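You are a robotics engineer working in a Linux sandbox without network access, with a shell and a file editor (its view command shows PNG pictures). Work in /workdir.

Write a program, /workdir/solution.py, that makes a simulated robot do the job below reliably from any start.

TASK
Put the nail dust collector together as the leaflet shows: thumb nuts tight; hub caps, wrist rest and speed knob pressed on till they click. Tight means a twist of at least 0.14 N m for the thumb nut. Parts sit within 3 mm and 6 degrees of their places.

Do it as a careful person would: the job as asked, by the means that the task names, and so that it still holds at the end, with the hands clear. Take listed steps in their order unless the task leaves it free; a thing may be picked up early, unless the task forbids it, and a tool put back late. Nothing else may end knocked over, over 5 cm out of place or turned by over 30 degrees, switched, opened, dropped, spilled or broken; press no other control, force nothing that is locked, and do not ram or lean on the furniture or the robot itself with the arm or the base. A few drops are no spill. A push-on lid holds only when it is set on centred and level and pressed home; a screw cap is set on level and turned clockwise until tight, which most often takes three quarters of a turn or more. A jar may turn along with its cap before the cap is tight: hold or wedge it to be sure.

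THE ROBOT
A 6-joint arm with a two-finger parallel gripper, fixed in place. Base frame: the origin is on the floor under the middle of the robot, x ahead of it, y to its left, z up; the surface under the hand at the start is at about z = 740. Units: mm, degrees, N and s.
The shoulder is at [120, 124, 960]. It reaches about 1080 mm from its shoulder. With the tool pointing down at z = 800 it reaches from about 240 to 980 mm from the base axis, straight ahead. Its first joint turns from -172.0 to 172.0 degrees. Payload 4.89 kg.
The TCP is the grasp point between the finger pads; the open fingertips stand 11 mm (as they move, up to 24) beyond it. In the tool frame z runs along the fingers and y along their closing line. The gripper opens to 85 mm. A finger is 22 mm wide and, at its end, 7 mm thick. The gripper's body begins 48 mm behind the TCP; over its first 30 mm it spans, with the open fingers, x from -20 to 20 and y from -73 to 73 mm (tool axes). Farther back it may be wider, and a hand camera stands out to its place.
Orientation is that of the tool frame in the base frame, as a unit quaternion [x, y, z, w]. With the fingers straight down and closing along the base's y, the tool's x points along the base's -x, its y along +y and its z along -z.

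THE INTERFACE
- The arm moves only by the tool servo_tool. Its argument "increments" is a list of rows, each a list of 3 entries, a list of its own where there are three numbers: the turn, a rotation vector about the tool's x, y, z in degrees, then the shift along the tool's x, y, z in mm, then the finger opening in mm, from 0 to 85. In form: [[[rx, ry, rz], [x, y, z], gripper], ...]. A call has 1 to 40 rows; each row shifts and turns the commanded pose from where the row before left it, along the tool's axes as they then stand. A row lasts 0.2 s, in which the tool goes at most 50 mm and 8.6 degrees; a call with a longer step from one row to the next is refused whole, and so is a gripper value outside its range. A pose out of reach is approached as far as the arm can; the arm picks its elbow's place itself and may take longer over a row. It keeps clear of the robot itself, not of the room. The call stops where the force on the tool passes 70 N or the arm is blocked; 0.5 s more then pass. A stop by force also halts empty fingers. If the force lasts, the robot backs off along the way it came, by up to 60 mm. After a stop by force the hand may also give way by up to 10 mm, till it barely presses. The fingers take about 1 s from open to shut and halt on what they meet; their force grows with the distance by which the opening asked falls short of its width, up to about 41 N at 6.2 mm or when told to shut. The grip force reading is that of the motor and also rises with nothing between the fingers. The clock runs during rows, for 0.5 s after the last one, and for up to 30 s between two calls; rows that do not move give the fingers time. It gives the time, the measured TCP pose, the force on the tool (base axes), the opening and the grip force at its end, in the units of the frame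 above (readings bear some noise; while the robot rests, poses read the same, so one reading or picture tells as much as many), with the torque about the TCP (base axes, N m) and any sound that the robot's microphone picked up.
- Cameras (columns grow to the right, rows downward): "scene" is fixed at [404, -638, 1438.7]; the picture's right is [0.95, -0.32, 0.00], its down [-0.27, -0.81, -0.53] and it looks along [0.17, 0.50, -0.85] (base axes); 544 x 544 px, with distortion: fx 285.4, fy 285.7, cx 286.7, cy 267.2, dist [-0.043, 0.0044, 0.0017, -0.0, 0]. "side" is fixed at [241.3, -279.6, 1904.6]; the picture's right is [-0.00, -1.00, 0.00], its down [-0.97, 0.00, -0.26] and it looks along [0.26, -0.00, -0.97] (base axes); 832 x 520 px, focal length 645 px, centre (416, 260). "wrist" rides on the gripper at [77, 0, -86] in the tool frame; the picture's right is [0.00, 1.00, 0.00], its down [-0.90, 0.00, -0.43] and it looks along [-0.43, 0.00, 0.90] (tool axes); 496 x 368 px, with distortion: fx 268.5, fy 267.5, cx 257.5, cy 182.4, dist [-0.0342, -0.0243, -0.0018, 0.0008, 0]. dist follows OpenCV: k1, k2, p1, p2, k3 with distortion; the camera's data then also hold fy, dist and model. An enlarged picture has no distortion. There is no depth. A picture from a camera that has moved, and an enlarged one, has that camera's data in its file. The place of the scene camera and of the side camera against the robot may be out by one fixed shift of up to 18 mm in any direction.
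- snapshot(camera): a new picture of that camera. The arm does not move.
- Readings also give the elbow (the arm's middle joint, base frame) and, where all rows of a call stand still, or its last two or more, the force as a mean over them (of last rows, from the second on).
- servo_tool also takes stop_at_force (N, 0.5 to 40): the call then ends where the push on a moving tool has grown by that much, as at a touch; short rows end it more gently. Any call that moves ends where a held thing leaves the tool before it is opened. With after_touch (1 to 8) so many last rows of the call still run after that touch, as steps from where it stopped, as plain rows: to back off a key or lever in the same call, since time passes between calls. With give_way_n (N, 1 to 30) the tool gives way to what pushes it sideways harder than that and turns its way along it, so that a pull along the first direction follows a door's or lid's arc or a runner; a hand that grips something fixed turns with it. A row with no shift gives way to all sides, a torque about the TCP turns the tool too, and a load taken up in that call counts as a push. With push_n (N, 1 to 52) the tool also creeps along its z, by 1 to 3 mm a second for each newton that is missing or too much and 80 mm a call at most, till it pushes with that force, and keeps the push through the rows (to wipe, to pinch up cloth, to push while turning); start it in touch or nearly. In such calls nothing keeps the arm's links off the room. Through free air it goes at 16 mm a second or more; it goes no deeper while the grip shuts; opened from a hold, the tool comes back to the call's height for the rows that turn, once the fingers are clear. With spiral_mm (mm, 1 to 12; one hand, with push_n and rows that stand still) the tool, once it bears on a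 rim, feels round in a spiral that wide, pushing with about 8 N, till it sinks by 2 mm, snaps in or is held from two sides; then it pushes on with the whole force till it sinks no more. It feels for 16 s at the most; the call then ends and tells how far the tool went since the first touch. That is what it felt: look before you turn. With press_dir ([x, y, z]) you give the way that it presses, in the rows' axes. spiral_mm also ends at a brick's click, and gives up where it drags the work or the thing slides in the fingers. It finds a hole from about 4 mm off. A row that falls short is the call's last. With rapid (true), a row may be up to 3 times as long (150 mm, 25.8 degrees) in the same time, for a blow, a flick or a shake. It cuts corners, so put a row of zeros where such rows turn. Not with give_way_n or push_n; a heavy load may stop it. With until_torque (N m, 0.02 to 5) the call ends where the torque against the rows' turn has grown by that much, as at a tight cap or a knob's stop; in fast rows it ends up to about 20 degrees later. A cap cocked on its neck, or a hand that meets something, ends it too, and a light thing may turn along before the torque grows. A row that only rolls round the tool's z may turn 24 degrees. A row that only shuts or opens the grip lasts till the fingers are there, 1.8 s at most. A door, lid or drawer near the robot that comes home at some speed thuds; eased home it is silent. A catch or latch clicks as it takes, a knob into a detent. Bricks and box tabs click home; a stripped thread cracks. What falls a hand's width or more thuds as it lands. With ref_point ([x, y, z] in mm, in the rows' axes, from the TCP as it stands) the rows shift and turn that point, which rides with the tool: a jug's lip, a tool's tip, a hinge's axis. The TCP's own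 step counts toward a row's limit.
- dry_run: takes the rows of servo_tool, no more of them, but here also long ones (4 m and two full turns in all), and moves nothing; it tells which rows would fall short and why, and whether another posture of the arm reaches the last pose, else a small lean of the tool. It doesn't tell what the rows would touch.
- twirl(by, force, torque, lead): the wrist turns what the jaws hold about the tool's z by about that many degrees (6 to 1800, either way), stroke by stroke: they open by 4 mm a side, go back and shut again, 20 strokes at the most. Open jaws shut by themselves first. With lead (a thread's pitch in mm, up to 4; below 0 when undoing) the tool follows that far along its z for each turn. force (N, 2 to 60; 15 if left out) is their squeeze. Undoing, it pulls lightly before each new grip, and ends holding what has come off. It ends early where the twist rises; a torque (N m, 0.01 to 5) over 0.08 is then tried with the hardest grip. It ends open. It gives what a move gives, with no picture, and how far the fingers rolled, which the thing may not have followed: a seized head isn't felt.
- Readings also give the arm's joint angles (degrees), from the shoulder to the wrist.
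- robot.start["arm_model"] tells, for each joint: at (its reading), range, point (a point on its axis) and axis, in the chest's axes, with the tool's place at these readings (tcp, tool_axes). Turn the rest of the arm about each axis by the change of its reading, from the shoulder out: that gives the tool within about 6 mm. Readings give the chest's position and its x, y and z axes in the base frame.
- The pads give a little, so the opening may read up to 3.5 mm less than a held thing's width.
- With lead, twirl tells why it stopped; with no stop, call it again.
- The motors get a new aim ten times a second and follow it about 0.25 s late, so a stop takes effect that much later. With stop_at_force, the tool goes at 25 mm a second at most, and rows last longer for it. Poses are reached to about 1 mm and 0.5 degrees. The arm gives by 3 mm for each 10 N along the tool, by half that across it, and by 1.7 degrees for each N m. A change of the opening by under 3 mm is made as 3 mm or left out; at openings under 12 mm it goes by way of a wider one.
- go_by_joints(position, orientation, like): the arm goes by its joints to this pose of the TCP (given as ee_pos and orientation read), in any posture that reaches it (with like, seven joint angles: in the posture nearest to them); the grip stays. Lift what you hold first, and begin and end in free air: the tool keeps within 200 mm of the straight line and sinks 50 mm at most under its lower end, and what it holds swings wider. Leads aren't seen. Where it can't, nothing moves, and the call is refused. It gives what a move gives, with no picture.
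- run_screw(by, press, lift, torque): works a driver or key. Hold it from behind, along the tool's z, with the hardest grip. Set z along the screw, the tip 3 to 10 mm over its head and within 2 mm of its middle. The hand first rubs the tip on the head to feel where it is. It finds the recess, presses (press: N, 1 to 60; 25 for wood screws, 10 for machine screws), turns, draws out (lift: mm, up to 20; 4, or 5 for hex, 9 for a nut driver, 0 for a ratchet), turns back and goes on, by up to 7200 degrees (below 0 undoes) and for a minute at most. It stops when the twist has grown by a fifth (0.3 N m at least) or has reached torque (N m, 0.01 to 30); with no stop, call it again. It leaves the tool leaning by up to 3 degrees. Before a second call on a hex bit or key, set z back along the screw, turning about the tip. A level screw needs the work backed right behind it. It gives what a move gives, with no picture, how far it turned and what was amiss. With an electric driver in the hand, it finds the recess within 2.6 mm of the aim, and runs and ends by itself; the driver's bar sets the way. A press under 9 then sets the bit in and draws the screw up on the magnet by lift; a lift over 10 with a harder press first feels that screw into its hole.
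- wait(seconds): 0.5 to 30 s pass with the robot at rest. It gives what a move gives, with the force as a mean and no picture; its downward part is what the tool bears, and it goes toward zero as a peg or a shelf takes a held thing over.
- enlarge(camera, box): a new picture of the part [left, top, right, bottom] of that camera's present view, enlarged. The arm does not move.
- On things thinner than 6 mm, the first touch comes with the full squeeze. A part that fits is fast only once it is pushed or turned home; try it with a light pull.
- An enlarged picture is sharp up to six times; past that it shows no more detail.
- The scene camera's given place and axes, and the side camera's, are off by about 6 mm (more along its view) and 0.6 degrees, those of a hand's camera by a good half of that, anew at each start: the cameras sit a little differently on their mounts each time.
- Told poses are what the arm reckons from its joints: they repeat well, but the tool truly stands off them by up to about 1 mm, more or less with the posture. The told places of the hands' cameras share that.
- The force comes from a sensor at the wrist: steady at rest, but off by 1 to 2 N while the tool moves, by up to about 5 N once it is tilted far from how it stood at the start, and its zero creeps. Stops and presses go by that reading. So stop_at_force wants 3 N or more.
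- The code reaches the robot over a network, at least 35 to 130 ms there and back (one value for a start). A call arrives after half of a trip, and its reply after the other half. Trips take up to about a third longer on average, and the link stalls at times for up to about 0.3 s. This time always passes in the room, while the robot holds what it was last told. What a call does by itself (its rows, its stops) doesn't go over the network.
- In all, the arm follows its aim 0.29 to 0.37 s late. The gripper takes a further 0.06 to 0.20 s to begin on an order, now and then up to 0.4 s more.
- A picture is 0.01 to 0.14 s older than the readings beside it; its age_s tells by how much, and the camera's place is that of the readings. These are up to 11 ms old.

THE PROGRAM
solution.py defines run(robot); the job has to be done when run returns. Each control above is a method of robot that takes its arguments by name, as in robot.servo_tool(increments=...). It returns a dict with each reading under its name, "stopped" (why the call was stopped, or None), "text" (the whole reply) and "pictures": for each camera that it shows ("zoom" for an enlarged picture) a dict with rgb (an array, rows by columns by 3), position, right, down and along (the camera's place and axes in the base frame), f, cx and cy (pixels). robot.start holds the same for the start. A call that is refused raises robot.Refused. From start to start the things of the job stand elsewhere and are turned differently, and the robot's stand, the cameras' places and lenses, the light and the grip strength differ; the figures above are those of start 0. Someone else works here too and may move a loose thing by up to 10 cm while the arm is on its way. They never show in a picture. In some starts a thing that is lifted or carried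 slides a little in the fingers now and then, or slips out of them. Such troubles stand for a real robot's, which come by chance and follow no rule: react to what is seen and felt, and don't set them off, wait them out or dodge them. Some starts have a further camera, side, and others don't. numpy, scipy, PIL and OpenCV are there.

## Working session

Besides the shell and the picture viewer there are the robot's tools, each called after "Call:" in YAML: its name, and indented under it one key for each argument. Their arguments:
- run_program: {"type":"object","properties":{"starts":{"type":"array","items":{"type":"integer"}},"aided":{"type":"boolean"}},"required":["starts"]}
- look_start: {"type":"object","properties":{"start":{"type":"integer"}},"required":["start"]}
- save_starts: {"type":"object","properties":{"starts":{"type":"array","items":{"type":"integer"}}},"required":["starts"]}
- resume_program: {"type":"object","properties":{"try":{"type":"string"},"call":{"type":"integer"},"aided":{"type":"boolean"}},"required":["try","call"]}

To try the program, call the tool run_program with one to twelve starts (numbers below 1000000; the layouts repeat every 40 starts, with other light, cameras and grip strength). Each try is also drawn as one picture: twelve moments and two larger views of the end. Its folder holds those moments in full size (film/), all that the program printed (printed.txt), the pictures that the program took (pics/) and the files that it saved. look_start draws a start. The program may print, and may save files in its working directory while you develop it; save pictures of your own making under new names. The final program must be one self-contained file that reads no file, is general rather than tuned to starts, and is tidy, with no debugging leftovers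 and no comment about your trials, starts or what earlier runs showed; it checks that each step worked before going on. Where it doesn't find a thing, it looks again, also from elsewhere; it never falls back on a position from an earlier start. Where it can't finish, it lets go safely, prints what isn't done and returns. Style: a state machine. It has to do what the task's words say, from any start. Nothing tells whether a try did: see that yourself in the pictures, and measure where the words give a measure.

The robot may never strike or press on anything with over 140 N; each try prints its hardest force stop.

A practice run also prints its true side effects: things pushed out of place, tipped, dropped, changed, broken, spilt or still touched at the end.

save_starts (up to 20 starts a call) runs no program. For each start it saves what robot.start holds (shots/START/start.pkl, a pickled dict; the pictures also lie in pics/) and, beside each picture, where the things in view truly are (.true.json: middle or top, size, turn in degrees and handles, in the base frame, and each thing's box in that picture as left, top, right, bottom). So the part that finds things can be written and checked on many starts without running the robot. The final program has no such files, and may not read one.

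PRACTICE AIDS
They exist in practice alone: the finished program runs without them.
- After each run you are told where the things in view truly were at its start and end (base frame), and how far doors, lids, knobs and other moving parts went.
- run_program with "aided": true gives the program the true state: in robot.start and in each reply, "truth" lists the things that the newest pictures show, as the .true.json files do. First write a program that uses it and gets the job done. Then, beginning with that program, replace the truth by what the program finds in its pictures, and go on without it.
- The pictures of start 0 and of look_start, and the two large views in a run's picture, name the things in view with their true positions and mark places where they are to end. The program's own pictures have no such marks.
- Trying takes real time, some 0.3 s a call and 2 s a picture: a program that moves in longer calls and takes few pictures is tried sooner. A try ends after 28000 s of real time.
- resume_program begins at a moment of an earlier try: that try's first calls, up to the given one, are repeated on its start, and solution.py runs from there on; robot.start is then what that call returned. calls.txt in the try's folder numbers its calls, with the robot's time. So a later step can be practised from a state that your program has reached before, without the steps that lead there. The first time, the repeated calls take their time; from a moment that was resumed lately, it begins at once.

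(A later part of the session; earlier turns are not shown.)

Call:
run_program:
  starts: [96,97,98,99,100,101,102,103,104,105,106,107]
  aided: false

```text
start 96: the program ran to its end; ended at 2437 s after 787 calls; force stops 0; side effects: none; picture: runs/038_start96/film.png
truly, at the start (base frame, mm): dust collector base middle [740.0, -392.0, 794.0], turned -95.0 degrees; fan motor middle [518.0, -364.0, 766.0], turned 147.0 degrees; fan rotor middle [536.0, -611.0, 749.0], turned -85.0 degrees; fan motor middle [576.0, -200.0, 766.0], turned -124.0 degrees; fan rotor middle [582.0, -755.0, 749.0], turned 165.0 degrees; fan duct middle [782.0, -85.0, 781.0], turned -90.0 degrees; pleated filter middle [641.0, -39.0, 751.0], turned 111.0 degrees; grille middle [745.0, -726.0, 748.0], turned 82.0 degrees; hub cap middle [805.0, -214.0, 746.0], turned 69.0 degrees; hub cap middle [570.0, -284.0, 746.0], turned 134.0 degrees; thumb nut middle [870.0, -193.0, 746.0], turned 5.0 degrees; thumb nut middle [867.0, -442.0, 746.0], turned 17.0 degrees; thumb nut middle [604.0, -552.0, 746.0], turned -4.0 degrees; thumb nut middle [599.0, -409.0, 746.0], turned -135.0 degrees; wrist rest middle [500.0, -36.0, 767.0], turned -113.0 degrees; speed knob middle [523.0, -518.0, 748.0], turned 15.0 degrees
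truly, at the end (base frame, mm): dust collector base middle [741.0, -390.0, 794.0], turned -96.0 degrees; fan motor middle [773.0, -347.0, 778.0], turned 174.0 degrees; fan rotor middle [764.0, -439.0, 787.0], turned -67.0 degrees; fan motor middle [764.0, -438.0, 778.0], turned -96.0 degrees; fan rotor middle [773.0, -347.0, 787.0], turned -166.0 degrees; fan duct middle [768.0, -393.0, 793.0], turned -96.0 degrees; pleated filter middle [767.0, -392.0, 823.0], turned 84.0 degrees; grille middle [768.0, -392.0, 843.0], turned 84.0 degrees; hub cap middle [773.0, -347.0, 803.0], turned 100.0 degrees; hub cap middle [764.0, -438.0, 803.0], turned 125.0 degrees; thumb nut middle [811.0, -288.0, 844.0], turned -39.0 degrees; thumb nut middle [726.0, -498.0, 844.0], turned -32.0 degrees; thumb nut middle [747.0, -281.0, 844.0], turned -6.0 degrees; thumb nut middle [789.0, -505.0, 844.0], turned 172.0 degrees; wrist rest middle [683.0, -360.0, 801.0], turned -96.0 degrees; speed knob middle [672.0, -472.0, 782.0], turned 50.0 degrees
pick: the hub cap doesn't sit well in the fingers
pick: the hub cap doesn't sit well in the fingers
pick: the hub cap doesn't sit well in the fingers
pick: the hub cap doesn't sit well in the fingers
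pick: the hub cap doesn't sit well in the fingers
pick: the hub cap doesn't sit well in the fingers
pick: the hub cap doesn't sit well in the fingers
pick: the hub cap doesn't sit well in the fingers
pick: the fingers didn't close on the hub cap
carry: the speed knob slipped out of the fingers
carry: the wrist rest slipped out of the fingers
The dust collector is put together.

start 97: the program ran to its end; ended at 1503 s after 434 calls; force stops 0; side effects: none; picture: runs/038_start97/film.png
truly, at the start (base frame, mm): dust collector base middle [599.0, -348.0, 794.0], turned -87.0 degrees; fan motor middle [431.0, -149.0, 766.0], turned 66.0 degrees; fan rotor middle [555.0, -696.0, 749.0], turned 32.0 degrees; fan motor middle [436.0, -81.0, 766.0], turned -158.0 degrees; fan rotor middle [805.0, -575.0, 749.0], turned 172.0 degrees; fan duct middle [776.0, -8.0, 781.0], turned 108.0 degrees; pleated filter middle [610.0, -77.0, 751.0], turned -96.0 degrees; grille middle [811.0, -755.0, 748.0], turned -179.0 degrees; hub cap middle [489.0, -519.0, 746.0], turned 160.0 degrees; hub cap middle [449.0, -468.0, 746.0], turned 115.0 degrees; thumb nut middle [751.0, -149.0, 746.0], turned 42.0 degrees; thumb nut middle [802.0, -245.0, 746.0], turned 15.0 degrees; thumb nut middle [829.0, -406.0, 746.0], turned -111.0 degrees; thumb nut middle [660.0, -552.0, 746.0], turned 2.0 degrees; wrist rest middle [508.0, -117.0, 767.0], turned -88.0 degrees; speed knob middle [491.0, -582.0, 748.0], turned -66.0 degrees
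truly, at the end (base frame, mm): dust collector base middle [600.0, -347.0, 794.0], turned -87.0 degrees; fan motor middle [624.0, -299.0, 778.0], turned 93.0 degrees; fan rotor middle [628.0, -392.0, 787.0], turned 56.0 degrees; fan motor middle [628.0, -392.0, 778.0], turned -177.0 degrees; fan rotor middle [624.0, -300.0, 787.0], turned 173.0 degrees; fan duct middle [627.0, -345.0, 793.0], turned 93.0 degrees; pleated filter middle [626.0, -346.0, 823.0], turned -87.0 degrees; grille middle [626.0, -345.0, 843.0], turned -87.0 degrees; hub cap middle [624.0, -299.0, 803.0], turned 174.0 degrees; hub cap middle [628.0, -392.0, 803.0], turned 128.0 degrees; thumb nut middle [664.0, -453.0, 844.0], turned -44.0 degrees; thumb nut middle [589.0, -238.0, 844.0], turned -23.0 degrees; thumb nut middle [600.0, -456.0, 844.0], turned -155.0 degrees; thumb nut middle [653.0, -235.0, 844.0], turned -17.0 degrees; wrist rest middle [538.0, -325.0, 801.0], turned -87.0 degrees; speed knob middle [543.0, -437.0, 782.0], turned -65.0 degrees
The dust collector is put together.

start 98: the program ran to its end; ended at 1447 s after 421 calls; force stops 0; side effects: none; picture: runs/038_start98/film.png
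truly, at the start (base frame, mm): dust collector base middle [668.0, -363.0, 794.0], turned -89.0 degrees; fan motor middle [759.0, -132.0, 766.0], turned 109.0 degrees; fan rotor middle [821.0, -502.0, 749.0], turned 99.0 degrees; fan motor middle [494.0, -310.0, 766.0], turned -119.0 degrees; fan rotor middle [548.0, -645.0, 749.0], turned 40.0 degrees; fan duct middle [784.0, 12.0, 781.0], turned 13.0 degrees; pleated filter middle [602.0, -66.0, 751.0], turned -91.0 degrees; grille middle [813.0, -678.0, 748.0], turned -21.0 degrees; hub cap middle [468.0, -440.0, 746.0], turned -110.0 degrees; hub cap middle [523.0, -238.0, 746.0], turned 30.0 degrees; thumb nut middle [850.0, -244.0, 746.0], turned 149.0 degrees; thumb nut middle [804.0, -340.0, 746.0], turned 52.0 degrees; thumb nut middle [840.0, -148.0, 746.0], turned -57.0 degrees; thumb nut middle [790.0, -289.0, 746.0], turned 122.0 degrees; wrist rest middle [476.0, -75.0, 767.0], turned -60.0 degrees; speed knob middle [512.0, -419.0, 748.0], turned 20.0 degrees
truly, at the end (base frame, mm): dust collector base middle [667.0, -363.0, 794.0], turned -89.0 degrees; fan motor middle [693.0, -317.0, 778.0], turned 91.0 degrees; fan rotor middle [693.0, -317.0, 787.0], turned 105.0 degrees; fan motor middle [696.0, -408.0, 778.0], turned -89.0 degrees; fan rotor middle [695.0, -409.0, 787.0], turned 53.0 degrees; fan duct middle [695.0, -362.0, 793.0], turned -89.0 degrees; pleated filter middle [694.0, -362.0, 823.0], turned -89.0 degrees; grille middle [695.0, -363.0, 843.0], turned 91.0 degrees; hub cap middle [693.0, -317.0, 803.0], turned -96.0 degrees; hub cap middle [696.0, -408.0, 803.0], turned 31.0 degrees; thumb nut middle [665.0, -472.0, 844.0], turned 88.0 degrees; thumb nut middle [724.0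, -253.0, 844.0], turned 13.0 degrees; thumb nut middle [660.0, -254.0, 844.0], turned -107.0 degrees; thumb nut middle [729.0, -471.0, 844.0], turned 46.0 degrees; wrist rest middle [606.0, -340.0, 801.0], turned -88.0 degrees; speed knob middle [609.0, -453.0, 782.0], turned 54.0 degrees
carry: the speed knob slipped out of the fingers
The dust collector is put together.

start 99: the program ran to its end; ended at 1400 s after 371 calls; force stops 0; side effects: none; picture: runs/038_start99/film.png
truly, at the start (base frame, mm): dust collector base middle [568.0, -327.0, 794.0], turned -91.0 degrees; fan motor middle [363.0, -416.0, 766.0], turned -55.0 degrees; fan rotor middle [494.0, -527.0, 749.0], turned -138.0 degrees; fan motor middle [383.0, -550.0, 766.0], turned -111.0 degrees; fan rotor middle [455.0, -727.0, 749.0], turned -61.0 degrees; fan duct middle [674.0, 60.0, 781.0], turned 119.0 degrees; pleated filter middle [514.0, -51.0, 751.0], turned 90.0 degrees; grille middle [646.0, -694.0, 748.0], turned -82.0 degrees; hub cap middle [709.0, -411.0, 746.0], turned -65.0 degrees; hub cap middle [433.0, -647.0, 746.0], turned 49.0 degrees; thumb nut middle [434.0, -297.0, 746.0], turned -47.0 degrees; thumb nut middle [641.0, -153.0, 746.0], turned -158.0 degrees; thumb nut middle [699.0, -474.0, 746.0], turned -49.0 degrees; thumb nut middle [707.0, -331.0, 746.0], turned -118.0 degrees; wrist rest middle [374.0, -153.0, 767.0], turned -149.0 degrees; speed knob middle [408.0, -483.0, 748.0], turned 27.0 degrees
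truly, at the end (base frame, mm): dust collector base middle [569.0, -326.0, 794.0], turned -91.0 degrees; fan motor middle [595.0, -373.0, 778.0], turned -1.0 degrees; fan rotor middle [595.0, -373.0, 787.0], turned -123.0 degrees; fan motor middle [596.0, -281.0, 778.0], turned -91.0 degrees; fan rotor middle [596.0, -281.0, 787.0], turned -34.0 degrees; fan duct middle [596.0, -326.0, 793.0], turned 90.0 degrees; pleated filter middle [596.0, -326.0, 823.0], turned 90.0 degrees; grille middle [595.0, -327.0, 843.0], turned -91.0 degrees; hub cap middle [596.0, -281.0, 803.0], turned -68.0 degrees; hub cap middle [595.0, -373.0, 803.0], turned 74.0 degrees; thumb nut middle [626.0, -436.0, 844.0], turned -119.0 degrees; thumb nut middle [565.0, -217.0, 844.0], turned 156.0 degrees; thumb nut middle [562.0, -435.0, 844.0], turned -91.0 degrees; thumb nut middle [629.0, -218.0, 844.0], turned -150.0 degrees; wrist rest middle [508.0, -300.0, 801.0], turned -90.0 degrees; speed knob middle [507.0, -413.0, 782.0], turned 98.0 degrees
The dust collector is put together.

start 100: the program ran to its end; ended at 1561 s after 443 calls; force stops 0; side effects: none; picture: runs/038_start100/film.png
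truly, at the start (base frame, mm): dust collector base middle [626.0, -393.0, 794.0], turned -91.0 degrees; fan motor middle [425.0, -194.0, 766.0], turned -159.0 degrees; fan rotor middle [517.0, -841.0, 749.0], turned -175.0 degrees; fan motor middle [467.0, -389.0, 766.0], turned 165.0 degrees; fan rotor middle [495.0, -627.0, 749.0], turned -1.0 degrees; fan duct middle [725.0, -33.0, 781.0], turned 95.0 degrees; pleated filter middle [593.0, -110.0, 751.0], turned -91.0 degrees; grille middle [748.0, -718.0, 748.0], turned -90.0 degrees; hub cap middle [600.0, -643.0, 746.0], turned -165.0 degrees; hub cap middle [544.0, -701.0, 746.0], turned -91.0 degrees; thumb nut middle [814.0, -432.0, 746.0], turned -170.0 degrees; thumb nut middle [749.0, -466.0, 746.0], turned -22.0 degrees; thumb nut middle [763.0, -370.0, 746.0], turned -64.0 degrees; thumb nut middle [813.0, -558.0, 746.0], turned -140.0 degrees; wrist rest middle [494.0, -165.0, 767.0], turned -94.0 degrees; speed knob middle [584.0, -577.0, 748.0], turned -149.0 degrees
truly, at the end (base frame, mm): dust collector base middle [626.0, -392.0, 794.0], turned -91.0 degrees; fan rotor middle [652.0, -439.0, 787.0], turned -154.0 degrees; fan rotor middle [655.0, -348.0, 787.0], turned 30.0 degrees; fan duct middle [654.0, -392.0, 793.0], turned 89.0 degrees; pleated filter middle [654.0, -393.0, 823.0], turned -91.0 degrees; grille middle [654.0, -393.0, 843.0], turned 89.0 degrees; hub cap middle [653.0, -439.0, 803.0], turned -153.0 degrees; hub cap middle [655.0, -347.0, 803.0], turned -60.0 degrees; thumb nut middle [619.0, -501.0, 844.0], turned 136.0 degrees; thumb nut middle [624.0, -283.0, 844.0], turned -56.0 degrees; thumb nut middle [683.0, -503.0, 844.0], turned -136.0 degrees; thumb nut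 middle [688.0, -285.0, 844.0], turned -107.0 degrees; wrist rest middle [566.0, -366.0, 801.0], turned -91.0 degrees; speed knob middle [564.0, -479.0, 782.0], turned -143.0 degrees; leaflet middle [956.0, -359.0, 873.0], turned -89.0 degrees
pick: the fingers didn't close on the fan rotor
The dust collector is put together.

start 101: the program ran to its end; ended at 1783 s after 539 calls; force stops 0; side effects: none; picture: runs/038_start101/film.png
truly, at the start (base frame, mm): dust collector base middle [625.0, -385.0, 794.0], turned -88.0 degrees; fan motor middle [407.0, -417.0, 766.0], turned 25.0 degrees; fan rotor middle [457.0, -541.0, 749.0], turned -175.0 degrees; fan motor middle [486.0, -450.0, 766.0], turned -69.0 degrees; fan rotor middle [522.0, -832.0, 749.0], turned -7.0 degrees; fan duct middle [774.0, -32.0, 781.0], turned -84.0 degrees; pleated filter middle [603.0, -137.0, 751.0], turned -82.0 degrees; grille middle [755.0, -792.0, 748.0], turned 151.0 degrees; hub cap middle [436.0, -648.0, 746.0], turned -54.0 degrees; hub cap middle [386.0, -535.0, 746.0], turned 66.0 degrees; thumb nut middle [719.0, -210.0, 746.0], turned -168.0 degrees; thumb nut middle [540.0, -563.0, 746.0], turned -73.0 degrees; thumb nut middle [671.0, -570.0, 746.0], turned 164.0 degrees; thumb nut middle [485.0, -346.0, 746.0], turned 109.0 degrees; wrist rest middle [424.0, -128.0, 767.0], turned -107.0 degrees; speed knob middle [739.0, -642.0, 748.0], turned -64.0 degrees
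truly, at the end (base frame, mm): dust collector base middle [615.0, -382.0, 794.0], turned -87.0 degrees; fan motor middle [644.0, -427.0, 778.0], turned 93.0 degrees; fan rotor middle [644.0, -426.0, 787.0], turned -150.0 degrees; fan motor middle [639.0, -335.0, 778.0], turned -87.0 degrees; fan rotor middle [638.0, -335.0, 787.0], turned 19.0 degrees; fan duct middle [642.0, -381.0, 793.0], turned -87.0 degrees; pleated filter middle [641.0, -381.0, 823.0], turned -87.0 degrees; grille middle [641.0, -380.0, 843.0], turned -87.0 degrees; hub cap middle [639.0, -335.0, 803.0], turned -23.0 degrees; hub cap middle [644.0, -427.0, 803.0], turned 85.0 degrees; thumb nut middle [604.0, -274.0, 844.0], turned 144.0 degrees; thumb nut middle [668.0, -270.0, 844.0], turned -67.0 degrees; thumb nut middle [616.0, -491.0, 844.0], turned 141.0 degrees; thumb nut middle [679.0, -488.0, 844.0], turned 51.0 degrees; wrist rest middle [552.0, -360.0, 801.0], turned -87.0 degrees; speed knob middle [558.0, -473.0, 782.0], turned -19.0 degrees
lift: the filter slipped out of the fingers
set_down: the grille slipped out of the fingers
pick: the fingers didn't close on the wrist rest
check: the wrist rest doesn't sit in its place
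The dust collector is put together.

start 102: the program ran to its end; ended at 1548 s after 452 calls; force stops 0; side effects: none; picture: runs/038_start102/film.png
truly, at the start (base frame, mm): dust collector base middle [604.0, -407.0, 794.0], turned -89.0 degrees; fan motor middle [412.0, -463.0, 766.0], turned 93.0 degrees; fan rotor middle [569.0, -620.0, 749.0], turned -76.0 degrees; fan motor middle [424.0, -582.0, 766.0], turned 46.0 degrees; fan rotor middle [438.0, -753.0, 749.0], turned -34.0 degrees; fan duct middle [703.0, -111.0, 781.0], turned -92.0 degrees; pleated filter middle [549.0, -135.0, 751.0], turned -88.0 degrees; grille middle [687.0, -700.0, 748.0], turned -90.0 degrees; hub cap middle [586.0, -747.0, 746.0], turned -103.0 degrees; hub cap middle [389.0, -199.0, 746.0], turned 157.0 degrees; thumb nut middle [744.0, -521.0, 746.0], turned 105.0 degrees; thumb nut middle [781.0, -702.0, 746.0], turned 70.0 degrees; thumb nut middle [785.0, -568.0, 746.0], turned -166.0 degrees; thumb nut middle [424.0, -639.0, 746.0], turned 145.0 degrees; wrist rest middle [455.0, -61.0, 767.0], turned 87.0 degrees; speed knob middle [425.0, -345.0, 748.0], turned -67.0 degrees
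truly, at the end (base frame, mm): dust collector base middle [603.0, -406.0, 794.0], turned -89.0 degrees; fan motor middle [632.0, -451.0, 778.0], turned 92.0 degrees; fan rotor middle [631.0, -451.0, 787.0], turned -64.0 degrees; fan motor middle [629.0, -359.0, 778.0], turned 2.0 degrees; fan rotor middle [629.0, -360.0, 787.0], turned -5.0 degrees; fan duct middle [630.0, -405.0, 793.0], turned -89.0 degrees; pleated filter middle [630.0, -405.0, 823.0], turned -89.0 degrees; grille middle [631.0, -406.0, 843.0], turned -89.0 degrees; hub cap middle [629.0, -359.0, 803.0], turned -86.0 degrees; thumb nut middle [601.0, -515.0, 844.0], turned 60.0 degrees; thumb nut middle [660.0, -295.0, 844.0], turned 74.0 degrees; thumb nut middle [596.0, -297.0, 844.0], turned -55.0 degrees; thumb nut middle [665.0, -513.0, 844.0], turned 96.0 degrees; wrist rest middle [542.0, -382.0, 801.0], turned 91.0 degrees; speed knob middle [545.0, -495.0, 782.0], turned -96.0 degrees; leaflet middle [889.0, -316.0, 873.0], turned -88.0 degrees
pick: the fingers didn't close on the fan rotor
The dust collector is put together.

start 103: the program ran to its end; ended at 1728 s after 510 calls; force stops 0; side effects: none; picture: runs/038_start103/film.png
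truly, at the start (base frame, mm): dust collector base middle [737.0, -351.0, 794.0], turned -84.0 degrees; fan motor middle [560.0, -280.0, 766.0], turned 83.0 degrees; fan rotor middle [745.0, -543.0, 749.0], turned -102.0 degrees; fan motor middle [564.0, -405.0, 766.0], turned -95.0 degrees; fan rotor middle [621.0, -717.0, 749.0], turned -135.0 degrees; fan duct middle [887.0, -34.0, 781.0], turned 35.0 degrees; pleated filter middle [673.0, -70.0, 751.0], turned -71.0 degrees; grille middle [848.0, -716.0, 748.0], turned 154.0 degrees; hub cap middle [558.0, -509.0, 746.0], turned 177.0 degrees; hub cap middle [669.0, -539.0, 746.0], turned 128.0 degrees; thumb nut middle [865.0, -576.0, 746.0], turned 140.0 degrees; thumb nut middle [871.0, -331.0, 746.0], turned 166.0 degrees; thumb nut middle [623.0, -547.0, 746.0], turned -1.0 degrees; thumb nut middle [497.0, -571.0, 746.0], turned 132.0 degrees; wrist rest middle [560.0, -66.0, 767.0], turned -89.0 degrees; speed knob middle [567.0, -349.0, 748.0], turned 152.0 degrees
truly, at the end (base frame, mm): dust collector base middle [732.0, -346.0, 794.0], turned -83.0 degrees; fan motor middle [764.0, -389.0, 778.0], turned 97.0 degrees; fan rotor middle [764.0, -389.0, 787.0], turned -96.0 degrees; fan motor middle [753.0, -298.0, 778.0], turned -83.0 degrees; fan rotor middle [753.0, -298.0, 787.0], turned -116.0 degrees; fan duct middle [758.0, -343.0, 793.0], turned 96.0 degrees; pleated filter middle [757.0, -343.0, 823.0], turned -84.0 degrees; grille middle [758.0, -344.0, 843.0], turned -83.0 degrees; hub cap middle [764.0, -389.0, 803.0], turned -163.0 degrees; hub cap middle [753.0, -298.0, 803.0], turned 154.0 degrees; thumb nut middle [777.0, -231.0, 844.0], turned 165.0 degrees; thumb nut middle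 [739.0, -455.0, 844.0], turned 125.0 degrees; thumb nut middle [714.0, -239.0, 844.0], turned -5.0 degrees; thumb nut middle [803.0, -448.0, 844.0], turned 84.0 degrees; wrist rest middle [668.0, -329.0, 801.0], turned -83.0 degrees; speed knob middle [681.0, -441.0, 782.0], turned -141.0 degrees
carry: the grille slipped out of the fingers
check: the wrist rest doesn't sit in its place
The dust collector is put together.

start 104: the program ran to its end; ended at 5868 s after 1925 calls; force stops 0; side effects: none; picture: runs/038_start104/film.png
truly, at the start (base frame, mm): dust collector base middle [681.0, -283.0, 794.0], turned -108.0 degrees; fan motor middle [851.0, -453.0, 766.0], turned 17.0 degrees; fan rotor middle [602.0, -525.0, 749.0], turned -86.0 degrees; fan motor middle [481.0, -245.0, 766.0], turned -42.0 degrees; fan rotor middle [574.0, -679.0, 749.0], turned -129.0 degrees; fan duct middle [879.0, 35.0, 781.0], turned 178.0 degrees; pleated filter middle [670.0, 87.0, 751.0], turned 74.0 degrees; grille middle [792.0, -624.0, 748.0], turned 96.0 degrees; hub cap middle [512.0, -536.0, 746.0], turned -76.0 degrees; hub cap middle [669.0, -672.0, 746.0], turned -109.0 degrees; thumb nut middle [879.0, -238.0, 746.0], turned 69.0 degrees; thumb nut middle [868.0, -184.0, 746.0], turned 145.0 degrees; thumb nut middle [904.0, -594.0, 746.0], turned 76.0 degrees; thumb nut middle [495.0, -346.0, 746.0], turned 67.0 degrees; wrist rest middle [531.0, -12.0, 767.0], turned -81.0 degrees; speed knob middle [486.0, -440.0, 748.0], turned -164.0 degrees
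truly, at the end (base frame, mm): dust collector base middle [681.0, -283.0, 794.0], turned -108.0 degrees; fan motor middle [721.0, -247.0, 778.0], turned -18.0 degrees; fan rotor middle [693.0, -335.0, 787.0], turned -60.0 degrees; fan motor middle [693.0, -335.0, 778.0], turned -18.0 degrees; fan rotor middle [721.0, -247.0, 787.0], turned -96.0 degrees; fan duct middle [708.0, -291.0, 793.0], turned 72.0 degrees; pleated filter middle [708.0, -292.0, 823.0], turned 72.0 degrees; grille middle [707.0, -290.0, 843.0], turned -107.0 degrees; hub cap middle [693.0, -335.0, 803.0], turned -49.0 degrees; hub cap middle [721.0, -247.0, 803.0], turned -85.0 degrees; thumb nut middle [771.0, -197.0, 846.0], turned -2.0 degrees; thumb nut middle [710.0, -177.0, 846.0], turned 73.0 degrees; thumb nut middle [904.0, -594.0, 746.0], turned 76.0 degrees; thumb nut middle [705.0, -404.0, 846.0], turned 28.0 degrees; wrist rest middle [531.0, -12.0, 767.0], turned -81.0 degrees; speed knob middle [486.0, -440.0, 748.0], turned -164.0 degrees
search: the thumb nut isn't to be seen
search: the thumb nut isn't to be seen
search: the thumb nut isn't to be seen
search: the thumb nut isn't to be seen
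search: the thumb nut isn't to be seen
search: the thumb nut isn't to be seen
search: the thumb nut isn't to be seen
search: the thumb nut isn't to be seen
search: the thumb nut isn't to be seen
search: the thumb nut isn't to be seen
search: the thumb nut isn't to be seen
search: the thumb nut isn't to be seen
search: the thumb nut isn't to be seen
search: the thumb nut isn't to be seen
search: the thumb nut isn't to be seen
search: the thumb nut isn't to be seen
search: the thumb nut isn't to be seen
search: the thumb nut isn't to be seen
search: the thumb nut isn't to be seen
search: the thumb nut isn't to be seen
search: the thumb nut isn't to be seen
search: the thumb nut isn't to be seen
search: the thumb nut isn't to be seen
search: the thumb nut isn't to be seen
search: the thumb nut isn't to be seen
search: the thumb nut isn't to be seen
search: the thumb nut isn't to be seen
Not done: make the thumb nut fast, make the thumb nut fast, make the thumb nut fast, fit the thumb nut, fit the speed knob, fit the wrist rest

start 105: the program ran to its end; ended at 1488 s after 417 calls; force stops 0; side effects: none; picture: runs/038_start105/film.png
truly, at the start (base frame, mm): dust collector base middle [762.0, -277.0, 794.0], turned -85.0 degrees; fan motor middle [605.0, -73.0, 766.0], turned -16.0 degrees; fan rotor middle [722.0, -464.0, 749.0], turned -85.0 degrees; fan motor middle [587.0, -298.0, 766.0], turned -31.0 degrees; fan rotor middle [581.0, -576.0, 749.0], turned 5.0 degrees; fan duct middle [869.0, -42.0, 781.0], turned 6.0 degrees; pleated filter middle [692.0, 16.0, 751.0], turned -91.0 degrees; grille middle [846.0, -550.0, 748.0], turned -90.0 degrees; hub cap middle [596.0, -503.0, 746.0], turned 125.0 degrees; hub cap middle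 [607.0, -461.0, 746.0], turned -150.0 degrees; thumb nut middle [881.0, 79.0, 746.0], turned -172.0 degrees; thumb nut middle [810.0, 107.0, 746.0], turned -79.0 degrees; thumb nut middle [930.0, -313.0, 746.0], turned 151.0 degrees; thumb nut middle [750.0, -649.0, 746.0], turned 114.0 degrees; wrist rest middle [575.0, 53.0, 767.0], turned 73.0 degrees; speed knob middle [575.0, -406.0, 748.0], turned 151.0 degrees
truly, at the end (base frame, mm): dust collector base middle [762.0, -277.0, 794.0], turned -85.0 degrees; fan motor middle [793.0, -321.0, 778.0], turned 5.0 degrees; fan rotor middle [784.0, -230.0, 787.0], turned -65.0 degrees; fan motor middle [784.0, -229.0, 778.0], turned 5.0 degrees; fan rotor middle [793.0, -321.0, 787.0], turned 36.0 degrees; fan duct middle [789.0, -274.0, 793.0], turned -85.0 degrees; pleated filter middle [788.0, -274.0, 823.0], turned -85.0 degrees; grille middle [789.0, -275.0, 843.0], turned 95.0 degrees; hub cap middle [784.0, -229.0, 803.0], turned 152.0 degrees; hub cap middle [793.0, -321.0, 803.0], turned -129.0 degrees; thumb nut middle [811.0, -163.0, 844.0], turned 134.0 degrees; thumb nut middle [747.0, -169.0, 844.0], turned -133.0 degrees; thumb nut middle [830.0, -380.0, 844.0], turned 94.0 degrees; thumb nut middle [767.0, -386.0, 844.0], turned 92.0 degrees; wrist rest middle [699.0, -258.0, 801.0], turned 96.0 degrees; speed knob middle [709.0, -370.0, 782.0], turned 111.0 degrees
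The dust collector is put together.

start 106: the program ran to its end; ended at 1726 s after 513 calls; force stops 0; side effects: none; picture: runs/038_start106/film.png
truly, at the start (base frame, mm): dust collector base middle [705.0, -310.0, 794.0], turned -86.0 degrees; fan motor middle [504.0, -490.0, 766.0], turned 15.0 degrees; fan rotor middle [748.0, -681.0, 749.0], turned -52.0 degrees; fan motor middle [521.0, -270.0, 766.0], turned 33.0 degrees; fan rotor middle [623.0, -637.0, 749.0], turned 134.0 degrees; fan duct middle [819.0, -33.0, 781.0], turned -75.0 degrees; pleated filter middle [669.0, -37.0, 751.0], turned -84.0 degrees; grille middle [895.0, -645.0, 748.0], turned -81.0 degrees; hub cap middle [582.0, -277.0, 746.0], turned -52.0 degrees; hub cap middle [897.0, -305.0, 746.0], turned -4.0 degrees; thumb nut middle [840.0, -246.0, 746.0], turned 19.0 degrees; thumb nut middle [764.0, -491.0, 746.0], turned -61.0 degrees; thumb nut middle [577.0, -390.0, 746.0], turned -10.0 degrees; thumb nut middle [841.0, -383.0, 746.0], turned 86.0 degrees; wrist rest middle [528.0, -1.0, 767.0], turned 60.0 degrees; speed knob middle [506.0, -145.0, 748.0], turned 136.0 degrees
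truly, at the end (base frame, mm): dust collector base middle [705.0, -309.0, 794.0], turned -86.0 degrees; fan motor middle [729.0, -262.0, 778.0], turned 4.0 degrees; fan rotor middle [729.0, -262.0, 787.0], turned -31.0 degrees; fan motor middle [735.0, -353.0, 778.0], turned 94.0 degrees; fan rotor middle [735.0, -353.0, 787.0], turned 160.0 degrees; fan duct middle [732.0, -307.0, 793.0], turned -86.0 degrees; pleated filter middle [732.0, -307.0, 823.0], turned -86.0 degrees; grille middle [733.0, -308.0, 843.0], turned 94.0 degrees; hub cap middle [735.0, -353.0, 803.0], turned -51.0 degrees; hub cap middle [729.0, -262.0, 803.0], turned -97.0 degrees; thumb nut middle [693.0, -201.0, 844.0], turned -3.0 degrees; thumb nut middle [757.0, -196.0, 844.0], turned -67.0 degrees; thumb nut middle [771.0, -414.0, 844.0], turned -67.0 degrees; thumb nut middle [708.0, -418.0, 844.0], turned 48.0 degrees; wrist rest middle [643.0, -288.0, 801.0], turned 94.0 degrees; speed knob middle [650.0, -401.0, 782.0], turned -168.0 degrees
carry: the hub cap slipped out of the fingers
The dust collector is put together.

start 107: the program ran to its end; ended at 1825 s after 559 calls; force stops 0; side effects: none; picture: runs/038_start107/film.png
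truly, at the start (base frame, mm): dust collector base middle [704.0, -360.0, 794.0], turned -90.0 degrees; fan motor middle [549.0, -396.0, 766.0], turned 170.0 degrees; fan rotor middle [490.0, -575.0, 749.0], turned -96.0 degrees; fan motor middle [549.0, -473.0, 766.0], turned -1.0 degrees; fan rotor middle [569.0, -703.0, 749.0], turned -1.0 degrees; fan duct middle [862.0, -105.0, 781.0], turned -92.0 degrees; pleated filter middle [694.0, -83.0, 751.0], turned -127.0 degrees; grille middle [838.0, -663.0, 748.0], turned -80.0 degrees; hub cap middle [502.0, -262.0, 746.0], turned 155.0 degrees; hub cap middle [554.0, -224.0, 746.0], turned 177.0 degrees; thumb nut middle [855.0, -430.0, 746.0], turned -25.0 degrees; thumb nut middle [563.0, -301.0, 746.0], turned 147.0 degrees; thumb nut middle [853.0, -270.0, 746.0], turned 141.0 degrees; thumb nut middle [666.0, -562.0, 746.0], turned -22.0 degrees; wrist rest middle [528.0, -106.0, 767.0], turned -117.0 degrees; speed knob middle [657.0, -674.0, 748.0], turned 129.0 degrees
truly, at the end (base frame, mm): dust collector base middle [702.0, -359.0, 794.0], turned -89.0 degrees; fan motor middle [730.0, -404.0, 778.0], turned -179.0 degrees; fan rotor middle [729.0, -404.0, 787.0], turned -66.0 degrees; fan motor middle [728.0, -313.0, 778.0], turned 91.0 degrees; fan rotor middle [728.0, -312.0, 787.0], turned 19.0 degrees; fan duct middle [729.0, -358.0, 793.0], turned -89.0 degrees; pleated filter middle [730.0, -359.0, 823.0], turned -89.0 degrees; grille middle [729.0, -358.0, 843.0], turned -89.0 degrees; hub cap middle [730.0, -404.0, 803.0], turned 152.0 degrees; hub cap middle [728.0, -313.0, 803.0], turned -177.0 degrees; thumb nut middle [699.0, -468.0, 844.0], turned -81.0 degrees; thumb nut middle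 [763.0, -466.0, 844.0], turned 86.0 degrees; thumb nut middle [758.0, -248.0, 844.0], turned 116.0 degrees; thumb nut middle [694.0, -250.0, 844.0], turned -34.0 degrees; wrist rest middle [640.0, -335.0, 801.0], turned -89.0 degrees; speed knob middle [643.0, -448.0, 782.0], turned 96.0 degrees
carry: the fan motor slipped out of the fingers
carry: the fan rotor slipped out of the fingers
set_down: the grille slipped out of the fingers
pick: the fingers met something on their way to the wrist rest
The dust collector is put together.
```

```bash
cd /workdir && ls runs/038_start104 runs/038_start104/pics | head -30; ls runs/038_start104/pics | wc -l; cat src/d_search.py
```

```text
runs/038_start104:
calls.txt
film
film.png
pics
printed.txt
solution.py

runs/038_start104/pics:
000_scene.json
000_scene.png
000_side.json
000_side.png
000_wrist.json
000_wrist.png
005_wrist.json
005_wrist.png
007_wrist.json
007_wrist.png
010_wrist.json
010_wrist.png
012_wrist.json
012_wrist.png
015_wrist.json
015_wrist.png
017_wrist.json
017_wrist.png
020_zoom.json
020_zoom.png
022_zoom.json
1754
# ---------------------------------------------------------------- seeing: finding things

def cover(view, things, grow):
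    """A map of the pixels that these things take up, grown by some pixels."""
    mask = np.zeros(view.size[::-1], np.uint8)
    for thing in things:
        for solid in thing.kind.solids:
            points = apply(thing.pose, solid.rim)
            local = apply(inv(view.pose), points)
            points = points[(local[:, 2] > 10) & (norm(local[:, :2], axis=1) < 3 * local[:, 2])]
            if len(points) > 2:
                cv2.fillConvexPoly(mask, cv2.convexHull(view.project(points).round().astype(np.int32)), 1)
    return cv2.dilate(mask, np.ones((2 * grow + 1, 2 * grow + 1), np.uint8))


def likeness(views, thing, others):
    """How well the pictures' colours agree with the thing where it should show (0 to 1), and how much of it shows."""
    points = apply(thing.pose, thing.kind.filling[0])
    agreed, shown = [], np.zeros(len(points), bool)
    for view in views:
        pixels, eye = view.project(points), view.pose[:3, 3]
        beyond, colours = cast([thing], eye, points)
        seen = view.shows(pixels) & (beyond < cast([*view.hiding, *others], eye, points)[0]) & (colours != "table")
        agreed += [view.shares[colour][y, x] for colour, (x, y) in zip(colours[seen], pixels[seen].round().astype(int))]
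        shown |= seen
    return np.mean(agreed) if agreed else 0.0, shown.mean()


def is_taken(thing, known):
    """Whether known things already take up the thing's place."""
    points = apply(thing.pose, thing.kind.filling[0])
    return any((other.distance(points) < 1).mean() > 0.3 for other in known)


def pattern(thing, rise):
    """Points in the thing whose colour shows from above, their colours, and a ring of points just outside it.

    The points are raised toward its surface by this much at most.
    """
    inside, colours = apply(thing.pose, thing.kind.filling[0]), thing.kind.filling[1]
    beyond, on_top = cast([thing], thing.place + 1e4 * UP, inside)
    inside[:, 2] += np.minimum(-beyond, rise)
    skin, top = thing.skin, thing.bottom + 130
    shown = np.flatnonzero(((on_top == colours) | (on_top == "hole")) & (inside[:, 2] < top))[:70]
    sides = ConvexHull(skin[:, :2]).equations
    depths = skin[:, :2] @ sides[:, :2].T + sides[:, 2]
    outer = np.random.default_rng(0).permutation(np.flatnonzero((depths.max(1) > -1.5) & (skin[:, 2] < top)))[:50]
    ring = skin[outer]
    ring[:, :2] += (5 + 0.07 * thing.kind.radius) * sides[depths[outer].argmax(1), :2]
    return inside[shown], colours[shown], ring


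class Chart:
    """The colours that the views show over a patch of the table, level by level, where no known thing hides them."""

    def __init__(self, views, known, middle, half, cell):
        self.views, self.known, self.cell = views, known, cell
        self.low = np.asarray(middle[:2]) - half
        self.grid = np.stack(np.meshgrid(*(np.arange(low, low + 2 * size, cell)
                                           for low, size in zip(self.low, np.broadcast_to(half, 2)))), axis=-1)
        self.clear = [1 - np.maximum(cover(view, known, 1), cover(view, view.hiding, 7)).astype(np.float32)
                      for view in views]
        self.pixels, self.levels = {}, {}

    def level(self, colour, z):
        """The share of this colour at this height; a guess where nothing shows."""
        if z not in self.pixels:
            points = np.column_stack([self.grid.reshape(-1, 2), np.full(self.grid[..., 0].size, z)])
            self.pixels[z] = [view.project(points).reshape(self.grid.shape).astype(np.float32) for view in self.views]
        if (colour, z) not in self.levels:
            share, weight = 0.02, 0.05
            for view, clear, pixels in zip(self.views, self.clear, self.pixels[z]):
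                share = share + cv2.remap(view.shares[colour] * clear, pixels, None, cv2.INTER_LINEAR)
                weight = weight + cv2.remap(clear, pixels, None, cv2.INTER_LINEAR)
            self.levels[colour, z] = share / weight
        return self.levels[colour, z]

    def mean(self, points, colours, yaw, step):
        """For each place on the chart: the mean share of the points' colours, with the points turned and set there."""
        cells = (apply(turn(z=yaw), points)[:, :2] / self.cell).round().astype(int)
        rows, columns = self.grid.shape[:2]
        total = np.zeros((rows, columns), np.float32)
        for (x, y), z, colour in zip(cells, points[:, 2], colours):
            level = self.level(colour, step * round(z / step))
            if abs(x) < columns and abs(y) < rows:
                total[max(0, -y):rows - max(0, y), max(0, -x):columns - max(0, x)] += \
                    level[max(0, y):rows + min(0, y), max(0, x):columns + min(0, x)]
        return total / len(points)

    def guesses(self, lying, count):
        """The likeliest poses of a thing that lies like this one, but elsewhere and turned."""
        kind = lying.kind
        inside, colours, ring = pattern(lying, 15)
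        period = (kind.period if kind.period >= 90 else 1) if tilt_of(lying.pose) < 20 else 360
        first, last = (-60, 60) if kind is LEAFLET else (0, period)
        step = max(6, round(kind.height / 10))
        best, yaws = np.zeros(self.grid.shape[:2], np.float32), np.zeros(self.grid.shape[:2])
        for yaw in np.arange(first, last, np.clip(500 / kind.radius, 3, 22.5)):
            if lying.bottom < TABLE_Z + 1:
                around = self.mean(ring, ["table"] * len(ring), yaw, step)
            else:
                around = 1 - self.mean(ring, [max(colours, key=list(colours).count)] * len(ring), yaw, step)
            score = self.mean(inside, colours, yaw, step) * (0.25 + 0.75 * around)
            yaws[score > best] = yaw
            best = np.maximum(best, score)
        found = []
        while len(found) < count and best.max() > 0.2:
            row, column = np.unravel_index(best.argmax(), best.shape)
            found.append((best[row, column], flat(*self.grid[row, column], 0, yaws[row, column]) @ lying.pose))
            best[norm(self.grid - self.grid[row, column], axis=2) < np.clip(0.8 * kind.radius, 16, 60)] = 0
        return found


class Block:
    """The colours of a kind of thing in a block of space, as far as the known things don't account for them.

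    The colour "known" is the one that the known things and the table should show.
    """

    ALIKE = {"white": ("white", "steel"), "steel": ("steel", "black"), "black": ("black", "hole", "steel"), "known": ()}

    def __init__(self, views, known, kind, low, high, cell):
        self.kind, self.low, self.cell = kind, np.asarray(low, float), cell
        self.grid = np.stack(np.meshgrid(*(np.arange(a, b, cell) for a, b in zip(low, high)), indexing="ij"), axis=-1)
        cells, self.colours = self.grid.reshape(-1, 3), [*sorted(set(kind.filling[1])), "known"]
        shares, weights = np.full((2, len(self.colours), len(cells)), [[[0.15]], [[1.0]]], np.float32)
        stand = [thing for thing in known if thing.kind in (LEAFLET, BEHIND_LEAFLET)]
        for view in views:
            depth, behind = view.render(known)
            depth[cover(view, [*view.hiding, *stand], 3)[::2, ::2] > 0] = 0
            pixels = view.project(cells)
            seen = np.flatnonzero(view.shows(pixels))
            x, y = pixels[seen].round().astype(int).T
            free = norm(cells[seen] - view.pose[:3, 3], axis=1) < depth[y // 2, x // 2] + cell
            rows, columns = np.ogrid[:view.size[1], :view.size[0]]
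            expected = sum((behind == colour)[rows // 2, columns // 2] * share for colour, share in view.shares.items())
            for share, weight, colour in zip(shares, weights, self.colours):
                telling = free & ~ndimage.binary_dilation(np.isin(behind, self.ALIKE.get(colour, colour)))[y // 2, x // 2]
                found = expected if colour == "known" else view.shares[colour] * (1 - 0.5 * expected)
                share[seen] += telling * found[y, x]
                weight[seen] += telling
        self.shares = (shares / weights).reshape(-1, *self.grid.shape[:3])
        floor = self.grid[:, :, 0]
        heights = TABLE_Z - cast([thing for thing in known if thing not in stand], floor.mean((0, 1)) + 1e5 * UP,
                                 floor.reshape(-1, 3) * (1, 1, 0) + TABLE_Z * UP)[0]
        self.roof = ndimage.maximum_filter(heights.reshape(floor.shape[:2]) + 3, 1 + 2 * math.ceil(kind.radius / cell))

    def rule_out(self, place):
        self.shares[:, norm(self.grid - place, axis=3) < 0.6 * self.kind.radius + 12] = 0

    def index(self, points):
        """The cells of the points, and whether they are in the block."""
        cells = ((points - self.low) / self.cell).round().astype(int)
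        within = np.clip(cells, 0, np.array(self.grid.shape[:3]) - 1)
        return tuple(np.moveaxis(within, -1, 0)), (cells == within).all(-1)

    def mean(self, points, colour, turns, places):
        """For each turn and place: the mean share of the colour at the points, with the points turned and set there."""
        cells, within = self.index(points @ turns.transpose(0, 2, 1) + places[:, None])
        return (self.shares[self.colours.index(colour)][cells] * within).mean(1)

    def guess(self, tilt):
        """The likeliest pose in which the thing is tipped about so, and its score; by random search."""
        kind, random = self.kind, np.random.default_rng(0)
        lying = turn(*tilt) @ shift(z=-kind.height / 2)
        lifted = shift(z=TABLE_Z + 100)
        inside, colours, ring = pattern(Thing(kind, lifted @ lying), 0)
        groups = {colour: inside[colours == colour] - lifted[:3, 3] for colour in sorted(set(colours))}
        weights = unit(np.array([len(points) ** 0.3 for points in groups.values()])) ** 2
        mass = np.prod([ndimage.uniform_filter(self.shares[self.colours.index(colour)], round(0.7 * kind.radius / self.cell))
                        .clip(0) ** weight for colour, weight in zip(groups, weights)], axis=0)
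        mass = (mass * (self.grid[..., 2] < self.roof[..., None] + max(kind.height / 2, kind.radius))).ravel()
        odds = np.maximum(mass.astype(float) - 0.3 * mass.max(), 1e-9) ** 4
        steps = np.column_stack([self.grid.reshape(-1, 3)[random.choice(len(mass), 6000, p=odds / odds.sum())],
                                 random.normal(0, 12, (6000, 2)), random.uniform(-180, 180, 6000)])
        for share in (1, 0.7, 0.5, 0.35, 0.25, 0.15, 0.1, 0):
            turns = (Rotation.from_rotvec(steps[:, 3:] * (0, 0, 1), degrees=True)
                     * Rotation.from_rotvec(steps[:, 3:] * (1, 1, 0), degrees=True)).as_matrix()
            lowest = (turns[:, 2] @ apply(lying, kind.corners).T).min(1)
            steps[:, 2] = np.clip(steps[:, 2] + lowest, TABLE_Z, self.roof[self.index(steps[:, :3])[0][:2]]) - lowest
            score = (np.prod([self.mean(points, colour, turns, steps[:, :3]) ** weight
                              for (colour, points), weight in zip(groups.items(), weights)], axis=0)
                     * (0.25 + self.mean(ring - lifted[:3, 3], "known", turns, steps[:, :3]))
                     * (1 - 0.1 * (norm(steps[:, 3:5], axis=1) / 45) ** 2))
            best = np.argsort(-score)[:50]
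            pose = shift(*steps[best[0], :3])
            pose[:3, :3] = turns[best[0]]
            noise = random.normal(0, share, (2000, 6)) * np.repeat([0.12 * kind.radius + self.cell, 10], 3)
            steps = np.repeat(steps[best], 40, axis=0) + noise * (np.arange(2000) % 40 > 0)[:, None]
        return score.max(), Thing(kind, pose @ lying)


def tilts(kind):
    """The ways in which a kind of thing may lie, as turns about its x and y axes."""
    if kind is REST:
        return [(0, 0), (45, 0), (90, 0), (135, 0), (180, 0), (0, 90)]
    return [(0, 0), (90, 0)] if kind is MOTOR else [(0, 0), (90, 0), (180, 0)]


def settle(views, kind, middle, known):
    """Fits a thing that may lie in any way about this place; None if there is none."""
    half = norm(kind.high - kind.low) / 2 + 10
    block = Block(views, known, kind, np.maximum(middle - half, (-1e4, -1e4, TABLE_Z)), middle + half, half / 30)

    def refine(pose, play, swing):
        spread = (play, play, play, swing, swing, 26 if kind is ROTOR else min(swing, kind.period))
        thing, quality = fit(views, Thing(kind, pose), known, spread, pose @ shift(z=kind.height / 2))
        support = min(thing.bottom - TABLE_Z, *(min(other.distance(thing.skin).min(),
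                                                    max(0, thing.distance(other.skin).min())) for other in known))
        colour = likeness(views, thing, known)[0]
        merit = (quality - 0.25) * shown(views, thing, known) * colour ** 0.5 / (1 + (support / 8) ** 2)
        if kind.is_large:
            merit *= colour ** 2 * (0.7 if tilt_of(thing.pose) > 60 else 1)
        return merit, quality > 0.42 and colour > 0.3 and abs(support) < 12 and not is_taken(thing, known), thing

    def trials(tilt):
        """Poses to begin with. Colours tell little of a small thing's turn, or of a large one's height and tilt."""
        guess = block.guess(tilt)[1]
        middle = apply(guess.pose, 3 * UP) if kind is MOTOR else guess.middle  # a motor shows best by its black foot
        lying = shift(*-middle) @ guess.pose
        if not kind.is_large:
            return [flat(*middle, yaw) @ lying for yaw in range(0, 360, 45 if 90 in tilt else 360)]
        level = turn(z=yaw_of(lying)) @ turn(*tilt) @ shift(z=-kind.height / 2)
        poses = [shift(*middle - drop * UP) @ pose for pose in (lying, level)
                 for drop in ((0, 15, 30) if any(tilt) else range(-10, 41, 10))]
        return [pose for pose in poses if Thing(kind, pose).bottom > TABLE_Z - 8]

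    found = []
    for tilt in tilts(kind):
        rough = sorted((refine(pose, 2 + half / 20, 10 if kind.is_large else 20) for pose in trials(tilt)),
                       key=lambda entry: -entry[0])
        found += [refine(refine(thing.pose, 2 + half / 40, 6 if kind.is_large else 12)[2].pose, 1.5, 4)
                  for _, _, thing in rough[:2]]
    _, is_there, best = max(found, key=lambda entry: entry[0])
    if is_there and not best.is_on_table:
        for axis, sign, lift in itertools.product(np.eye(3)[:2], (1, -1), (5, -5) if kind.is_large else (0,)):
            pose = shift(*best.middle + lift * UP) @ turn(*best.pose[:3, :3] @ axis * 8 * sign) @ shift(*-best.middle)
            found.append(refine(refine(pose @ best.pose, 4, 6)[2].pose, 1.5, 4))
        _, is_there, best = max(found, key=lambda entry: entry[0])
    if best.is_upright:
        best.pose = flat(*best.middle[:2], TABLE_Z if best.is_on_table else best.place[2], yaw_of(best.pose))
    return best if is_there else None
```

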